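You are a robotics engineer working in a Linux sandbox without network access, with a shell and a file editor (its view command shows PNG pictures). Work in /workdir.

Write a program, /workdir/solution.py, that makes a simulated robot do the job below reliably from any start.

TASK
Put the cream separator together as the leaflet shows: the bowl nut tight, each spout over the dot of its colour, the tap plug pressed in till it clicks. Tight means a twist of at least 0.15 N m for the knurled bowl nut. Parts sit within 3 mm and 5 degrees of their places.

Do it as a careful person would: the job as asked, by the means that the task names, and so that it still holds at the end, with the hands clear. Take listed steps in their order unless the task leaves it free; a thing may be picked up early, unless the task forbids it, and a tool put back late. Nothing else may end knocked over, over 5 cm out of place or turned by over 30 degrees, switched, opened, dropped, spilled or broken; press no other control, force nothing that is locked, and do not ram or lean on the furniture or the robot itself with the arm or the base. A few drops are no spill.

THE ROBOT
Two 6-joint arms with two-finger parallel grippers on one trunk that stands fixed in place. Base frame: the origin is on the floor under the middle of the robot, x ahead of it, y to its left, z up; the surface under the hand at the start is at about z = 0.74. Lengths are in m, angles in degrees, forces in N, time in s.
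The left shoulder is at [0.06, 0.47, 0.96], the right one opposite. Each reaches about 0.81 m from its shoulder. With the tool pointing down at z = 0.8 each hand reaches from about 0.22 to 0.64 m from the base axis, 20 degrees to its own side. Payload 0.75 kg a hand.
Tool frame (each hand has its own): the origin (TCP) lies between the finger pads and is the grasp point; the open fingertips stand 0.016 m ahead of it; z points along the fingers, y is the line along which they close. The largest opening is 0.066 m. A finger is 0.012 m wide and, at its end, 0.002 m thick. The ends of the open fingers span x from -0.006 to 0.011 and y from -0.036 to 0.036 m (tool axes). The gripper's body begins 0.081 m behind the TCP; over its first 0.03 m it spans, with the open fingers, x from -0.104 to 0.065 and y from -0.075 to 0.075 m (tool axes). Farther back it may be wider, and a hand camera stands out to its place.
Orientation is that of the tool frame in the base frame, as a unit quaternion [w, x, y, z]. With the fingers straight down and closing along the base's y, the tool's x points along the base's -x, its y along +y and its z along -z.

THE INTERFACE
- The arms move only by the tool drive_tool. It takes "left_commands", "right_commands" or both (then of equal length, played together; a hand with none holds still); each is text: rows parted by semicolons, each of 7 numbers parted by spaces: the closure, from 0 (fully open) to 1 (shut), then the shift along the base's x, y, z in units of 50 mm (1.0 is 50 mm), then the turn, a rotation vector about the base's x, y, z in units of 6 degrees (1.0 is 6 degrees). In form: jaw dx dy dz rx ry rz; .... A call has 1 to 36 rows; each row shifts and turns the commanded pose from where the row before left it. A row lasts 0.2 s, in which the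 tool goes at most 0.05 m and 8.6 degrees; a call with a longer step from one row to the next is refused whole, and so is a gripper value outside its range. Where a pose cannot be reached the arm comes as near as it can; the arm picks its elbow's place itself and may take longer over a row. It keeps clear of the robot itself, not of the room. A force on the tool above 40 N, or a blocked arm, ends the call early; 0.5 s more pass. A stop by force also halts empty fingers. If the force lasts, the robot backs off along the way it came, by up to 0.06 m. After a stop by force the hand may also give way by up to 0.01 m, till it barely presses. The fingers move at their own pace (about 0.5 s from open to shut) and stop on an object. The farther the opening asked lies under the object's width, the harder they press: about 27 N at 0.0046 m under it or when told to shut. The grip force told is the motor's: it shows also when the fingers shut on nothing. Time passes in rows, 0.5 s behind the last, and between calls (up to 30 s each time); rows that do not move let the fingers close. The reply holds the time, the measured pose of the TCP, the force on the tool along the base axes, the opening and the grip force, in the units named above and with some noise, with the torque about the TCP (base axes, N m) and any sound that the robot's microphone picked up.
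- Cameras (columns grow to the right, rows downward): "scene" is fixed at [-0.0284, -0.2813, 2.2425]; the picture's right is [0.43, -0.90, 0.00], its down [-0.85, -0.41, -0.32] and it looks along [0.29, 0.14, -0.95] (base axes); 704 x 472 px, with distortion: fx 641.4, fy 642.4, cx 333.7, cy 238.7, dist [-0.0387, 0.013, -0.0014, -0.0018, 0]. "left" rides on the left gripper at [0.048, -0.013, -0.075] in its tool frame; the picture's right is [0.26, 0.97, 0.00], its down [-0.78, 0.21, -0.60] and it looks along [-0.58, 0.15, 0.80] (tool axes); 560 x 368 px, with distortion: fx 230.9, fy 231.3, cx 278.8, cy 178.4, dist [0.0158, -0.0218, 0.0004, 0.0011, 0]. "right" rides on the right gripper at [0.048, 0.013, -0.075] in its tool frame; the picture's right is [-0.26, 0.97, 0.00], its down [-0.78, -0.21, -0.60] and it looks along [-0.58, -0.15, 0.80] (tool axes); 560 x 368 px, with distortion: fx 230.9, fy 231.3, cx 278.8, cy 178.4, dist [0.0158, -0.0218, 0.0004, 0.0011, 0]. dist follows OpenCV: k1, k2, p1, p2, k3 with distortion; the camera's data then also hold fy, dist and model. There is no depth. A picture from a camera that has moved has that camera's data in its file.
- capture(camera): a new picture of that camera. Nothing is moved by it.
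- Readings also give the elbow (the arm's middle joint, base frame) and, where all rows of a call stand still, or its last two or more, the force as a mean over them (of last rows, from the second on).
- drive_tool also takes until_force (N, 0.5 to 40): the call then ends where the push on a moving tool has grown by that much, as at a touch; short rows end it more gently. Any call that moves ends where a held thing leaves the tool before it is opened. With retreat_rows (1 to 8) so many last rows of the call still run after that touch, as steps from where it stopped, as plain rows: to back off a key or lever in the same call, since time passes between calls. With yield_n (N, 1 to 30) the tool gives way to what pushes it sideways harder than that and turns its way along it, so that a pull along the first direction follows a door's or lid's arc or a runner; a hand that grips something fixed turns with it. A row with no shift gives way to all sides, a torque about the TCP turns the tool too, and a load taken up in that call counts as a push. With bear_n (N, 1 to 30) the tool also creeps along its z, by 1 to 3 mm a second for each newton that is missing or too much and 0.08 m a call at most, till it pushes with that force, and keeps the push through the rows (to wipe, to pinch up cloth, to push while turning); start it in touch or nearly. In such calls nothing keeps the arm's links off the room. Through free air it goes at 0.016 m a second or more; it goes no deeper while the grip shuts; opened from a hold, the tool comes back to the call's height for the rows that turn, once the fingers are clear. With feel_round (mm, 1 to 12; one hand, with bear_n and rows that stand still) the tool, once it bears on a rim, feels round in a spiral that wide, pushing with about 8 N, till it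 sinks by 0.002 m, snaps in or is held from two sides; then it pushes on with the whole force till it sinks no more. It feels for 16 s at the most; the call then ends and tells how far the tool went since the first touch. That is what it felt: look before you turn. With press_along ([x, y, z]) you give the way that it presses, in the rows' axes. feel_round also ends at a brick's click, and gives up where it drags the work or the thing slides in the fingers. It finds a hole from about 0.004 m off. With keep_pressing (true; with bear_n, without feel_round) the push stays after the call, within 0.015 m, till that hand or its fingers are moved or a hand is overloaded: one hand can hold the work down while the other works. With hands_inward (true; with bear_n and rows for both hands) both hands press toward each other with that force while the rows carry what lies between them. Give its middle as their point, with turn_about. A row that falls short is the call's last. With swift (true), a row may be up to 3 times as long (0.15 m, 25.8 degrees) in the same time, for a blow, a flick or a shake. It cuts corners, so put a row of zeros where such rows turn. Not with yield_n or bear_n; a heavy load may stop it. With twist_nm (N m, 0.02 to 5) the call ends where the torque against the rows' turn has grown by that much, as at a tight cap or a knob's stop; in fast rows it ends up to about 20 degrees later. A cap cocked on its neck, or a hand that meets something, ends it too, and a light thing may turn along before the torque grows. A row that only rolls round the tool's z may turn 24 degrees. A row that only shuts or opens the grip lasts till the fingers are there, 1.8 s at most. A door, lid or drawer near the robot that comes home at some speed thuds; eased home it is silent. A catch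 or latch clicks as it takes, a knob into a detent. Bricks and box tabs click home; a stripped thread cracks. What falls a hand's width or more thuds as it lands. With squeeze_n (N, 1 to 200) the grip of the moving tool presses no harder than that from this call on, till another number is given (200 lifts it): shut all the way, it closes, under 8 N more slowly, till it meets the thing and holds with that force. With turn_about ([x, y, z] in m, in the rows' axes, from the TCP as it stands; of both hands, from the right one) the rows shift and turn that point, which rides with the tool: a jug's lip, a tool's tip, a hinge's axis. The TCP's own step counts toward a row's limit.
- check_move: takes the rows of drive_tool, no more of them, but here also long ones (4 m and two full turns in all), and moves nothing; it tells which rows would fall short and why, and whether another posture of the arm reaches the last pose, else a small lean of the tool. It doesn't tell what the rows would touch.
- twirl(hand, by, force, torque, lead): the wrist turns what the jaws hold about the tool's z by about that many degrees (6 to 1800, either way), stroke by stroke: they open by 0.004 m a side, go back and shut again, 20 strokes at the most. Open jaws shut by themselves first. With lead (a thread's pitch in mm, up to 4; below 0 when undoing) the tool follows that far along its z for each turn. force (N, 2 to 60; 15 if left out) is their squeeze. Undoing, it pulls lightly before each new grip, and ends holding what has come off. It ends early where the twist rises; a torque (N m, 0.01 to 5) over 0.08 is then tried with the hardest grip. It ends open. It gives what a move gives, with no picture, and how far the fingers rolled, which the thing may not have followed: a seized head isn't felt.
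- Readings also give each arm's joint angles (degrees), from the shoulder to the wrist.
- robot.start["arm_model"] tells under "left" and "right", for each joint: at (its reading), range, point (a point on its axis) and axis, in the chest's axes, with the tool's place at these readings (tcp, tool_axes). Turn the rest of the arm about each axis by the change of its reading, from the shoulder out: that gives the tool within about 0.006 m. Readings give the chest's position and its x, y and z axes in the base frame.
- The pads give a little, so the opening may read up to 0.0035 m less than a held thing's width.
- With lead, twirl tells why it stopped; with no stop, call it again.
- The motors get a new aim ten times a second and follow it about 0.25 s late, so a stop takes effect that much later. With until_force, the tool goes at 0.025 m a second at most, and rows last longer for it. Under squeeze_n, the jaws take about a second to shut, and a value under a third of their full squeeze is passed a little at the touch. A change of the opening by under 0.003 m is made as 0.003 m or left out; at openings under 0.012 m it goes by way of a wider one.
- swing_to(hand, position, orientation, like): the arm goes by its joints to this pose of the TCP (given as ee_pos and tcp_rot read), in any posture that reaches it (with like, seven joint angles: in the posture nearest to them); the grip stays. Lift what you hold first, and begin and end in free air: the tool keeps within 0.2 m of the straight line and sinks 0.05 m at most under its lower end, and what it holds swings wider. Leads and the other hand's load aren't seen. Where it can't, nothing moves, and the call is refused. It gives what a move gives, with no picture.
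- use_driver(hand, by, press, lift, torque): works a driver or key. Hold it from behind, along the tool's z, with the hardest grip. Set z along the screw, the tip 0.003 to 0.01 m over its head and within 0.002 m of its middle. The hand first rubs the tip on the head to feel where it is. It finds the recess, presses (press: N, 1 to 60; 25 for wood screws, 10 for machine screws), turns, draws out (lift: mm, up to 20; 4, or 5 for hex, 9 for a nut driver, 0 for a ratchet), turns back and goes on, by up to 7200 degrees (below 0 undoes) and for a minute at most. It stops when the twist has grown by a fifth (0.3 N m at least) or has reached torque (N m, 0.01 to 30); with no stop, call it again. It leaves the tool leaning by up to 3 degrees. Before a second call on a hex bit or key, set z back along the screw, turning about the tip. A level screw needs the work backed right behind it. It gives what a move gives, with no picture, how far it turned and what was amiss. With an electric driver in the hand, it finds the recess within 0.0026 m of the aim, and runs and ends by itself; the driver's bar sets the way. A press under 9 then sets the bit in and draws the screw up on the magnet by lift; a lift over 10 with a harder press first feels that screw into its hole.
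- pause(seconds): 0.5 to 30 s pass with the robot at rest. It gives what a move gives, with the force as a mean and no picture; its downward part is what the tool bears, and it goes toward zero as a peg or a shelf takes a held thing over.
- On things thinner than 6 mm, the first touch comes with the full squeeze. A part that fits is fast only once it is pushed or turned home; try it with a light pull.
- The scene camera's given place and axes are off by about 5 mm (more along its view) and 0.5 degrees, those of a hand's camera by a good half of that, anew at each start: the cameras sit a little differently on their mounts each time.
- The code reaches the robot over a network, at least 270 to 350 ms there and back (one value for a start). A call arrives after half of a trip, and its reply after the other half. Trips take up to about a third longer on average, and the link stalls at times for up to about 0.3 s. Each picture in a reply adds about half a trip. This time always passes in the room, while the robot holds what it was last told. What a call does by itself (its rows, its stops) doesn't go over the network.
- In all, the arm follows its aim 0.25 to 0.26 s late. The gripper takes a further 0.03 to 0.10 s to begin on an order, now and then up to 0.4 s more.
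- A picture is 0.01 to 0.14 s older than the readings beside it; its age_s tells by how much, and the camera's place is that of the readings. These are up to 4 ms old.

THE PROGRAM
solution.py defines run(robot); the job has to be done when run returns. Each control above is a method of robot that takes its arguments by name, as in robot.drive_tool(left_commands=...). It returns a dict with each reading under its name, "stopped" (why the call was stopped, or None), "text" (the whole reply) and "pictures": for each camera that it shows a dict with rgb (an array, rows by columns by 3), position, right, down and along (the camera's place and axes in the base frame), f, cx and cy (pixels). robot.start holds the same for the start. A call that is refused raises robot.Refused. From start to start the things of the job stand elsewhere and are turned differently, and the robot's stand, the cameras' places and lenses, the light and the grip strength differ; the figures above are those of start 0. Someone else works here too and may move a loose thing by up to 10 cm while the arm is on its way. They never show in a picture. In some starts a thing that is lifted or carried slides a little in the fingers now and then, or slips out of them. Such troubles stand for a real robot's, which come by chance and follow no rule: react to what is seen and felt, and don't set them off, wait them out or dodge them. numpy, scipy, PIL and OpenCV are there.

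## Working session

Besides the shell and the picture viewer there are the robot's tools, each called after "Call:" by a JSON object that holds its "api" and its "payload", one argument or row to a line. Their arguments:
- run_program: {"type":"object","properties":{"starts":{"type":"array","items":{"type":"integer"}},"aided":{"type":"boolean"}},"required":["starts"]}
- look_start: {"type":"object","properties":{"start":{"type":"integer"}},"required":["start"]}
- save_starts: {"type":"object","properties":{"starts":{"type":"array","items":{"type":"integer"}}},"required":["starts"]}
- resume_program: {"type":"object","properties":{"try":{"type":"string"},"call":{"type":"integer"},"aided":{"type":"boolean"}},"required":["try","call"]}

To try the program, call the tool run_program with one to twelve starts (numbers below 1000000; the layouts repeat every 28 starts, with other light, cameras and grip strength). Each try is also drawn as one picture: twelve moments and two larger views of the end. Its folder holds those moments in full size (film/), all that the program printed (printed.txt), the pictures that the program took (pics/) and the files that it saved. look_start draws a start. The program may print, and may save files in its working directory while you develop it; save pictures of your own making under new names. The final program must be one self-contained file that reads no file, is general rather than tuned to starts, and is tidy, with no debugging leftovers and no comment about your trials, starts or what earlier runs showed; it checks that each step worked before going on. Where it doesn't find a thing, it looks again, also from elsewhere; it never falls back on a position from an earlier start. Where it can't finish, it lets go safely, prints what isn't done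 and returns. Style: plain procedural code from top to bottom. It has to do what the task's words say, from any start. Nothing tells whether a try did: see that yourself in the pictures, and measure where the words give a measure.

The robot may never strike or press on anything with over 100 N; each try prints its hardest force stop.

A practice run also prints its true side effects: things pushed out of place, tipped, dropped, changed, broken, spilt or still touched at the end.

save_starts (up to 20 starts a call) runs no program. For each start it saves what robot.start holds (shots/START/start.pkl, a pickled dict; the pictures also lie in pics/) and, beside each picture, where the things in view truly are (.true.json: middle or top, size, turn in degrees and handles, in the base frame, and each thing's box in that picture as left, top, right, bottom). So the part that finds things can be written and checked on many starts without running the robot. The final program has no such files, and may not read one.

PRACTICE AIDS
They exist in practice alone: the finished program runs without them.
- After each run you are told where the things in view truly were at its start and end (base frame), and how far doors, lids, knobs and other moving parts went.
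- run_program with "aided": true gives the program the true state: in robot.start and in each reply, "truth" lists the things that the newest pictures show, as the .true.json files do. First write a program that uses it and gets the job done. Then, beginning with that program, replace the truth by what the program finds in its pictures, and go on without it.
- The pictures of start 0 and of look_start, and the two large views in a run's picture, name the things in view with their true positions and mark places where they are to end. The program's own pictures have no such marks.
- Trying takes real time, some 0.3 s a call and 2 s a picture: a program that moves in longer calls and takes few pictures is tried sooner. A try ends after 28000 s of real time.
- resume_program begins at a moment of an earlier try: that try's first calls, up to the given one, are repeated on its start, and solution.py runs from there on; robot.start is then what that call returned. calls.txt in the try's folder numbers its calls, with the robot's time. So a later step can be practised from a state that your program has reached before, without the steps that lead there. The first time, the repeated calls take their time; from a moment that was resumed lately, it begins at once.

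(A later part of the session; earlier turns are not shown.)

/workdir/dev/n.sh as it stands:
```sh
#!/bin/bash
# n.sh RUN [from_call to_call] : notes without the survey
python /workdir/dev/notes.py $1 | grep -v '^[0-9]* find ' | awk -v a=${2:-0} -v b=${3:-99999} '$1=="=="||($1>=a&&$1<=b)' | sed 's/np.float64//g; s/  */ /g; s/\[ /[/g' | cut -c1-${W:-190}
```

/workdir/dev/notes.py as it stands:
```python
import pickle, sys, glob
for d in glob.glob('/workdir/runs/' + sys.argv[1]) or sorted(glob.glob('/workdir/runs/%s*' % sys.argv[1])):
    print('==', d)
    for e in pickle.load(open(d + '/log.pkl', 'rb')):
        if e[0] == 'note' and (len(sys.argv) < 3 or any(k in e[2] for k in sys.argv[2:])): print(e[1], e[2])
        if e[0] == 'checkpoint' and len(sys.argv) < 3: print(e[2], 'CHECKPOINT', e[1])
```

```bash
cd /workdir; cat src/g_room.py
```

```text
# ---------------------------------------------------------------- keeping clear

FIELD = 60

# Balls that fill a finger (x, distance from the pad, z, radius) and the rest of the hand (x, y, z, radius), in mm.
FINGER_BALLS = np.array([[1, 1, 14, 1.5], [7, 1.5, 15, 1.5], [-3, 3, 3, 3.5], [8, 4, 3, 4.5],
                         [-9, 7, -12, 6.5], [9, 9, -12, 8.5], [-15, 10, -27, 9], [13, 14, -27, 12],
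                         [-21, 15, -43, 14], [17, 18, -43, 16], [-10, 18, -60, 19], [10, 18, -60, 19]]) * MM
HAND_BALLS = np.array([[x, y, -79, 21] for x in (-10, 10) for y in range(-60, 61, 24)]
                      + [[36, 0, -84, 16], [54, -13, -79, 16], [54, 13, -79, 16], [-78, 0, -114, 38],
                         [-42, 0, -118, 26], [0, 0, -115, 38], [0, 0, -155, 38], [0, 0, -200, 45]]) * MM
FOREARM_BALLS = np.array([[0, 0, -behind, 46] for behind in range(0, 281, 40)]) * MM


def fixtures():
    """What stands up round the spindle: the stand's fittings, the leaflet, the jug and the wall."""
    if not known('stand'):
        return []
    stand = pose_of('stand')
    jug, wall = ((290, 430), (-560, -400), (0, 190)), ((440, 600), (-900, 900), (0, 900))
    return [box(stand, *ranges) for ranges in FITTINGS + [jug, wall]] + STATE['leaflet']


def furniture():
    """The fixtures with the robot's deck, the stand's plate and the rack."""
    plate = [box(pose_of('stand'), *PLATE)] if known('stand') else []
    return fixtures() + plate + STATE['rack'] + [box(frame(), (-300, 190), (-620, 620), (0, 835))]


def distance_field(outline):
    """Distances from a solid of revolution on a 1 mm grid of radius and height."""
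    corners = np.rint(np.r_[[[-0.002, outline[0, 1]]], outline, [[-0.002, outline[-1, 1]]]] / MM + [0, FIELD]).astype(np.int32)
    outside = np.ones(corners.max(0)[::-1] + FIELD, np.uint8)
    cv2.fillPoly(outside, [corners], 0)
    return (cv2.distanceTransform(outside, cv2.DIST_L2, 5) - cv2.distanceTransform(1 - outside, cv2.DIST_L2, 5)) * MM


FIELDS = {kind: [distance_field(solid['outline']) for solid in solids] for kind, solids in SHAPES.items()}


def gaps(poses, balls, skip=()):
    """For each pose of a set of balls, the least room between them and anything round about."""
    poses = np.asarray(poses)
    points = balls[:, :3] @ poses[:, :3, :3].transpose(0, 2, 1) + poses[:, None, :3, 3]
    low, high = points.min((0, 1)), points.max((0, 1))
    room = points[..., 2] - TABLE
    for back, half in furniture():
        beyond = np.abs(carry(back, points)) - half
        room = np.minimum(room, np.linalg.norm(np.maximum(beyond, 0), axis=-1) + np.minimum(beyond.max(-1), 0))
    for name, thing in THINGS.items():
        T = pose_of(name)
        far = np.linalg.norm(T[:3, 3] - np.clip(T[:3, 3], low, high)) > REACH[thing['kind']] + FIELD * MM
        if name in skip or thing['lost'] or thing['parent'] in ARMS or far:
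            continue
        for solid, field in zip(SHAPES[thing['kind']], FIELDS[thing['kind']]):
            x, y, z = np.moveaxis(carry(invert(T @ solid['place']), points) / MM, -1, 0)
            rows = np.clip(z + FIELD + 0.5, 0, field.shape[0] - 1).astype(int)
            columns = np.minimum(np.hypot(x, y) + 0.5, field.shape[1] - 1).astype(int)
            distance = field[rows, columns]
            room = np.minimum(room, np.where(distance < (FIELD - 3) * MM, distance, 1))
    return (room - balls[:, 3]).min(1)


def apart(poses, balls, other_poses, other_balls):
    """The least room between two sets of balls, for each pair of their poses."""
    mine = np.concatenate([carry(T, balls[:, :3]) for T in poses])
    room = [(cdist(mine, carry(T, other_balls[:, :3])) - other_balls[:, 3]).min(1) for T in other_poses]
    return (np.reshape(room, (len(other_poses), len(poses), -1)) - balls[:, 3]).min(2).T


def forearm_pose(hand, q):
    """A frame at the wrist whose z runs along the forearm, away from the elbow."""
    return frame(linkage(hand, q)[2][3], about_z(q[0]) @ about_y(q[1] + q[2]))


def arm_parts(hand, joints):
    return ([tool_pose(hand, q) for q in joints], moving_balls(hand)), ([forearm_pose(hand, q) for q in joints], FOREARM_BALLS)


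def arm_room(hand, joints):
    """The least room round the hand, its load and the forearm at each posture."""
    return np.min([gaps(*part) for part in arm_parts(hand, joints)], axis=0)


def arms_apart(hand, joints, other_joints):
    """The least room between one arm at each posture and the other at any of its postures."""
    pairs = itertools.product(arm_parts(hand, joints), arm_parts(other_hand(hand), other_joints))
    return np.min([apart(*mine, *theirs) for mine, theirs in pairs], axis=(0, 2))


def other_hand(hand):
    return 'left' if hand == 'right' else 'right'


def hand_balls(width):
    fingers = FINGER_BALLS + [0, width / 2, 0, 0]
    return np.r_[fingers, fingers * [1, -1, 1, 1], HAND_BALLS]


def thing_balls(kind, T):
    """Points all over a thing's surface."""
    angles, rings = np.arange(12) * np.pi / 6, []
    for solid in SHAPES[kind]:
        outline = np.r_[solid['outline'][:1] * [0.1, 1], solid['outline']]
        pitch = 0.008 if kind == 'plug' else 0.02
        for a, b in zip(outline, outline[1:]):
            for r, z in np.linspace(a, b, int(np.hypot(*(b - a)) / pitch) + 2)[1:]:
                rings.append(carry(T @ solid['place'], np.c_[r * np.cos(angles), r * np.sin(angles), np.full(12, z)]))
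    return np.pad(np.concatenate(rings), ((0, 0), (0, 1)))


def held_by(hand):
    return next((name for name, thing in THINGS.items() if thing['parent'] == hand), None)


def moving_balls(hand):
    """The hand with what it holds."""
    name, balls = held_by(hand), hand_balls(max(ARMS[hand]['width'], OPENING * (1 - ARMS[hand]['jaw'])))
    return balls if name is None else np.r_[balls, thing_balls(THINGS[name]['kind'], THINGS[name]['T'])]


def note_rack():
    """The board, pegs and bars that the discs and the ring lie on stay obstacles when those are gone."""
    names = [name for name in DISCS + ['top disc', 'ring'] if not THINGS[name]['lost']]
    places = np.array([pose_of(name)[:3, 3] * [1, 1, 0] + TABLE * UP for name in names])
    steps = (places[:, None] - places)[..., :2].reshape(-1, 2) @ [1, 1j]
    yaw = np.angle((steps[np.abs(np.abs(steps) - 0.09) < 0.015] ** 4).sum()) / 4
    board, peg = [((-46, 46), (-46, 46), (0, 8))], [((-8, 8), (-8, 8), (0, 46))]
    bars = [((-20, -14), (-38, 38), (0, 18)), ((14, 20), (-38, 38), (0, 18))]
    STATE['rack'] = [box(frame(place, about_z(yaw)), *ranges) for name, place in zip(names, places)
                     for ranges in (bars if name == 'ring' else peg) + board]


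# ---------------------------------------------------------------- going places

def within_limits(q):
    return q is not None and (q > JOINT_LOW).all() and (q < JOINT_HIGH).all()


def eased(count):
    """Parts of a way for so many rows, with a soft start and a softer end."""
    speeds = np.minimum(np.minimum(np.arange(1, count + 1) / 2, np.arange(count, 0, -1) / 3), 1)
    return np.cumsum(speeds) / speeds.sum()


def line(hand, T, pace=0.012, start=None):
    """Joint readings along the straight way to a pose, as far as it can be reached."""
    start = tool_pose(hand) if start is None else start
    step = difference(T, start)
    length = max(np.linalg.norm(step[:3]), 0.2 * np.linalg.norm(step[3:]))
    path = []
    for part in eased(int(length / pace) + (3 if length > pace else 1)):
        q = readings_for(hand, nudged(start, part * step))
        if q is None or q[2] < JOINT_LOW[2] - 6 * DEG or np.abs(q - (path or [ARMS[hand]['q']])[-1]).max() > 40 * DEG:
            break
        path.append(q)
    return path


def move(hand, path, **options):
    demand(path, 'the arm cannot reach there')
    reply = follow(hand, path, **options)
    demand(not reply['stopped'], reply['stopped'])


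def glide(hand, T, pace=0.012):
    move(hand, line(hand, T, pace))


def settle(hand, T, point, sideways, upward):
    """Corrects the hand till a point of it is that near its place, or as low as what lies under it allows."""
    for attempt in range(7):
        if ARMS[hand]['borne'] > 16:
            relax(hand)
            T = shifted(T, (tool_pose(hand)[2, 3] + 0.5 * MM - T[2, 3]) * UP)
        amiss = carry(T, point) - carry(tool_pose(hand), point)
        level = abs(amiss[2]) < upward * (1 + attempt / 6)
        if attempt == 6 or level and np.linalg.norm(amiss[:2]) < sideways * (1 + attempt / 6):
            return
        glide(hand, shifted(T, -amiss[2] * UP) if level else T)


def bent_way(hand, end, bends):
    """The joints' way to a posture, bent near its start and near its end, and how much room it lacks at worst."""
    start, t = ARMS[hand]['q'], np.linspace(0, 1, 41)[:, None]
    path = start + (end - start) * t * t * (3 - 2 * t) + 3 * t * (1 - t) * ((1 - t) * bends[0] + t * bends[1])
    if (path < np.min([JOINT_LOW, start, end], 0) - DEG).any() or (path > np.max([JOINT_HIGH, start, end], 0) + DEG).any():
        return path, np.inf, bends
    gone = distances_along(hand, path)
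    room = np.minimum(arm_room(hand, path), arms_apart(hand, path, [ARMS[other_hand(hand)]['q']]))
    wanted = np.minimum(np.minimum(room[0] + 0.25 * gone, room[-1] + 0.25 * (gone[-1] - gone)) - 4 * MM, 25 * MM)
    return path, (wanted - room).max(), bends


def arch(hand, end, trials=0):
    """A way to a posture that arches as high as the things on it call for; where that fails, other bends are tried."""
    best, chance = (None, np.inf, None), np.random.default_rng(0)
    for lift in np.array([0, 5, 10, 16, 24, 34, 46, 60]) * DEG:
        if best[1] > 0:
            best = min(best, bent_way(hand, end, np.array([[0, -lift, 0, 0, 0, 0]] * 2)), key=lambda way: way[1])
    for _ in range(trials):
        if best[1] > 3 * MM:
            bends = 0.9 * best[2] + chance.normal(size=(2, 6)) * chance.uniform(2, 12) * DEG
            best = min(best, bent_way(hand, end, bends), key=lambda way: way[1])
    return best[:2]


def distances_along(hand, path):
    places = np.array([forward(hand, q)[:3, 3] for q in path])
    return np.r_[0, np.cumsum(np.linalg.norm(np.diff(places, axis=0), axis=1))]


def travel(hand, T):
    """Goes to a pose by the joints."""
    end = readings_for(hand, T)
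    demand(end is not None, 'the arm cannot reach there')
    path, lacking = arch(hand, end, 300)
    record('travel', hand, lacking, 0)  #dbg
    demand(lacking < 20 * MM, 'there is no clear way')
    steps = np.maximum(np.diff(distances_along(hand, path)) / 0.03, np.abs(np.diff(path, axis=0)).max(1) / (5 * DEG))
    effort = np.r_[0, np.cumsum(steps + 1e-6)]
    parts = eased(int(effort[-1]) + 3) * effort[-1]
    move(hand, list(np.array([np.interp(parts, effort, joint) for joint in path.T]).T))


def set_jaw(hand, width, squeeze=200):
    arm = ARMS[hand]
    arm['jaw'] = float(np.clip(1 - width / OPENING, 0, 1))
    return send(hand, [arm['aim']] * 2, squeeze_n=squeeze)


def relax(hand):
    """Takes the motors' aims back to where the joints are, so that the hand no longer presses."""
    arm = ARMS[hand]
    arm['way'] = np.zeros(6)
    return send(hand, [arm['q'] + lead(hand, arm['q'], arm['way'])] * 2)


def press(hand, q, point, force, shift):
    """From the posture q, pushes down on a point with so many newtons and moves it sideways by a shift."""
    arm, J = ARMS[hand], jacobian(hand, q, point)
    torques = J[:3].T @ (-force * UP)
    arm['way'] = np.sign(torques) * (np.abs(torques) > 0.03 * force)
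    aim = q + torques / STIFFNESS + np.linalg.solve(J, np.r_[shift, 0, 0, 0]) + lead(hand, q, arm['way'])
    return send(hand, [(arm['aim'] + aim) / 2, aim, aim])


def lift_off(hand):
    """Ends a push and raises the hand briskly by the shoulder alone, so that it drags nothing sideways."""
    arm = ARMS[hand]
    arm['way'] = np.array([0, -1.0, 0, 0, 0, 0])
    raised = arm['q'] + 3 * DEG * arm['way']
    return send(hand, [arm['q'] + lead(hand, arm['q'], np.zeros(6))] + [raised + lead(hand, raised, arm['way'])] * 2)


def park(hand):
    home = frame([0.36, 0.45 * SIDE[hand], 1.03], leaning(0, 10 * DEG))
    if np.linalg.norm(tool_pose(hand)[:3, 3] - home[:3, 3]) > 0.08:
        travel(hand, home)


def make_way(hand, poses):
    """Takes the other arm back if it stands near these poses or the way to the first of them."""
    joints = [q for q in (readings_for(hand, T) for T in poses) if q is not None]
    other = other_hand(hand)
    if joints and arms_apart(hand, joints + list(arch(hand, joints[0])[0][10:]), [ARMS[other]['q']]).min() < 0.022:
        park(other)
```

Call:
{"api": "resume_program", "payload": {
  "try": "034_start51",
  "call": 222,
  "aided": true
}}

```text
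start 51: the program ran to its end; ended at 2150 s after 737 calls; force stops 0; side effects: none; picture: runs/035_start51/film.png
truly, at the start (base frame, m): bowl base middle [0.596, 0.058, 0.783], turned 10.0 degrees; sealing ring middle [0.359, 0.338, 0.76], turned -92.0 degrees; cone disc middle [0.355, 0.248, 0.772], turned -92.0 degrees; cone disc middle [0.352, 0.158, 0.772], turned -92.0 degrees; cone disc middle [0.348, 0.068, 0.772], turned -92.0 degrees; cone disc middle [0.449, 0.334, 0.772], turned -92.0 degrees; cone disc middle [0.445, 0.244, 0.772], turned -92.0 degrees; cone disc middle [0.441, 0.154, 0.772], turned -92.0 degrees; brass top disc middle [0.438, 0.064, 0.777], turned -92.0 degrees; bowl hood middle [0.549, 0.18, 0.773], turned -82.0 degrees; skim milk spout middle [0.431, -0.268, 0.769], turned -15.0 degrees; cream spout middle [0.416, -0.448, 0.761], turned -98.0 degrees; float chamber middle [0.679, -0.273, 0.763], turned 60.0 degrees; milk float middle [0.586, 0.405, 0.753], turned 27.0 degrees; milk tank middle [0.624, -0.488, 0.78], turned -28.0 degrees; knurled bowl nut middle [0.574, 0.276, 0.746], turned 41.0 degrees
truly, at the end (base frame, m): bowl base middle [0.596, 0.058, 0.783], turned 10.0 degrees; sealing ring middle [0.359, 0.338, 0.76], turned -92.0 degrees; cone disc middle [0.355, 0.248, 0.772], turned -92.0 degrees; cone disc middle [0.352, 0.158, 0.772], turned -92.0 degrees; cone disc middle [0.348, 0.068, 0.772], turned -92.0 degrees; cone disc middle [0.449, 0.334, 0.772], turned -92.0 degrees; cone disc middle [0.445, 0.244, 0.772], turned -92.0 degrees; cone disc middle [0.441, 0.154, 0.772], turned -92.0 degrees; brass top disc middle [0.438, 0.065, 0.777], turned -93.0 degrees; bowl hood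 middle [0.549, 0.18, 0.773], turned -82.0 degrees; skim milk spout middle [0.473, -0.105, 0.858], turned -173.0 degrees; cream spout middle [0.513, -0.132, 0.9], turned -75.0 degrees; float chamber middle [0.505, -0.102, 0.936], turned 158.0 degrees; milk float middle [0.504, -0.104, 0.937], turned -65.0 degrees; milk tank middle [0.387, -0.047, 0.784], turned -91.0 degrees; knurled bowl nut middle [0.574, 0.276, 0.746], turned 41.0 degrees
true_up a cup has jumped out of its seat
true_up a cup has jumped out of its seat
true_up a part is no longer where it was
true_up the tank is nowhere to be seen
true_up the tank is nowhere to be seen
true_up the tank is nowhere to be seen
true_up the tank is nowhere to be seen
true_up the tank is nowhere to be seen
CRASH RuntimeError('the tank is nowhere to be seen')
```

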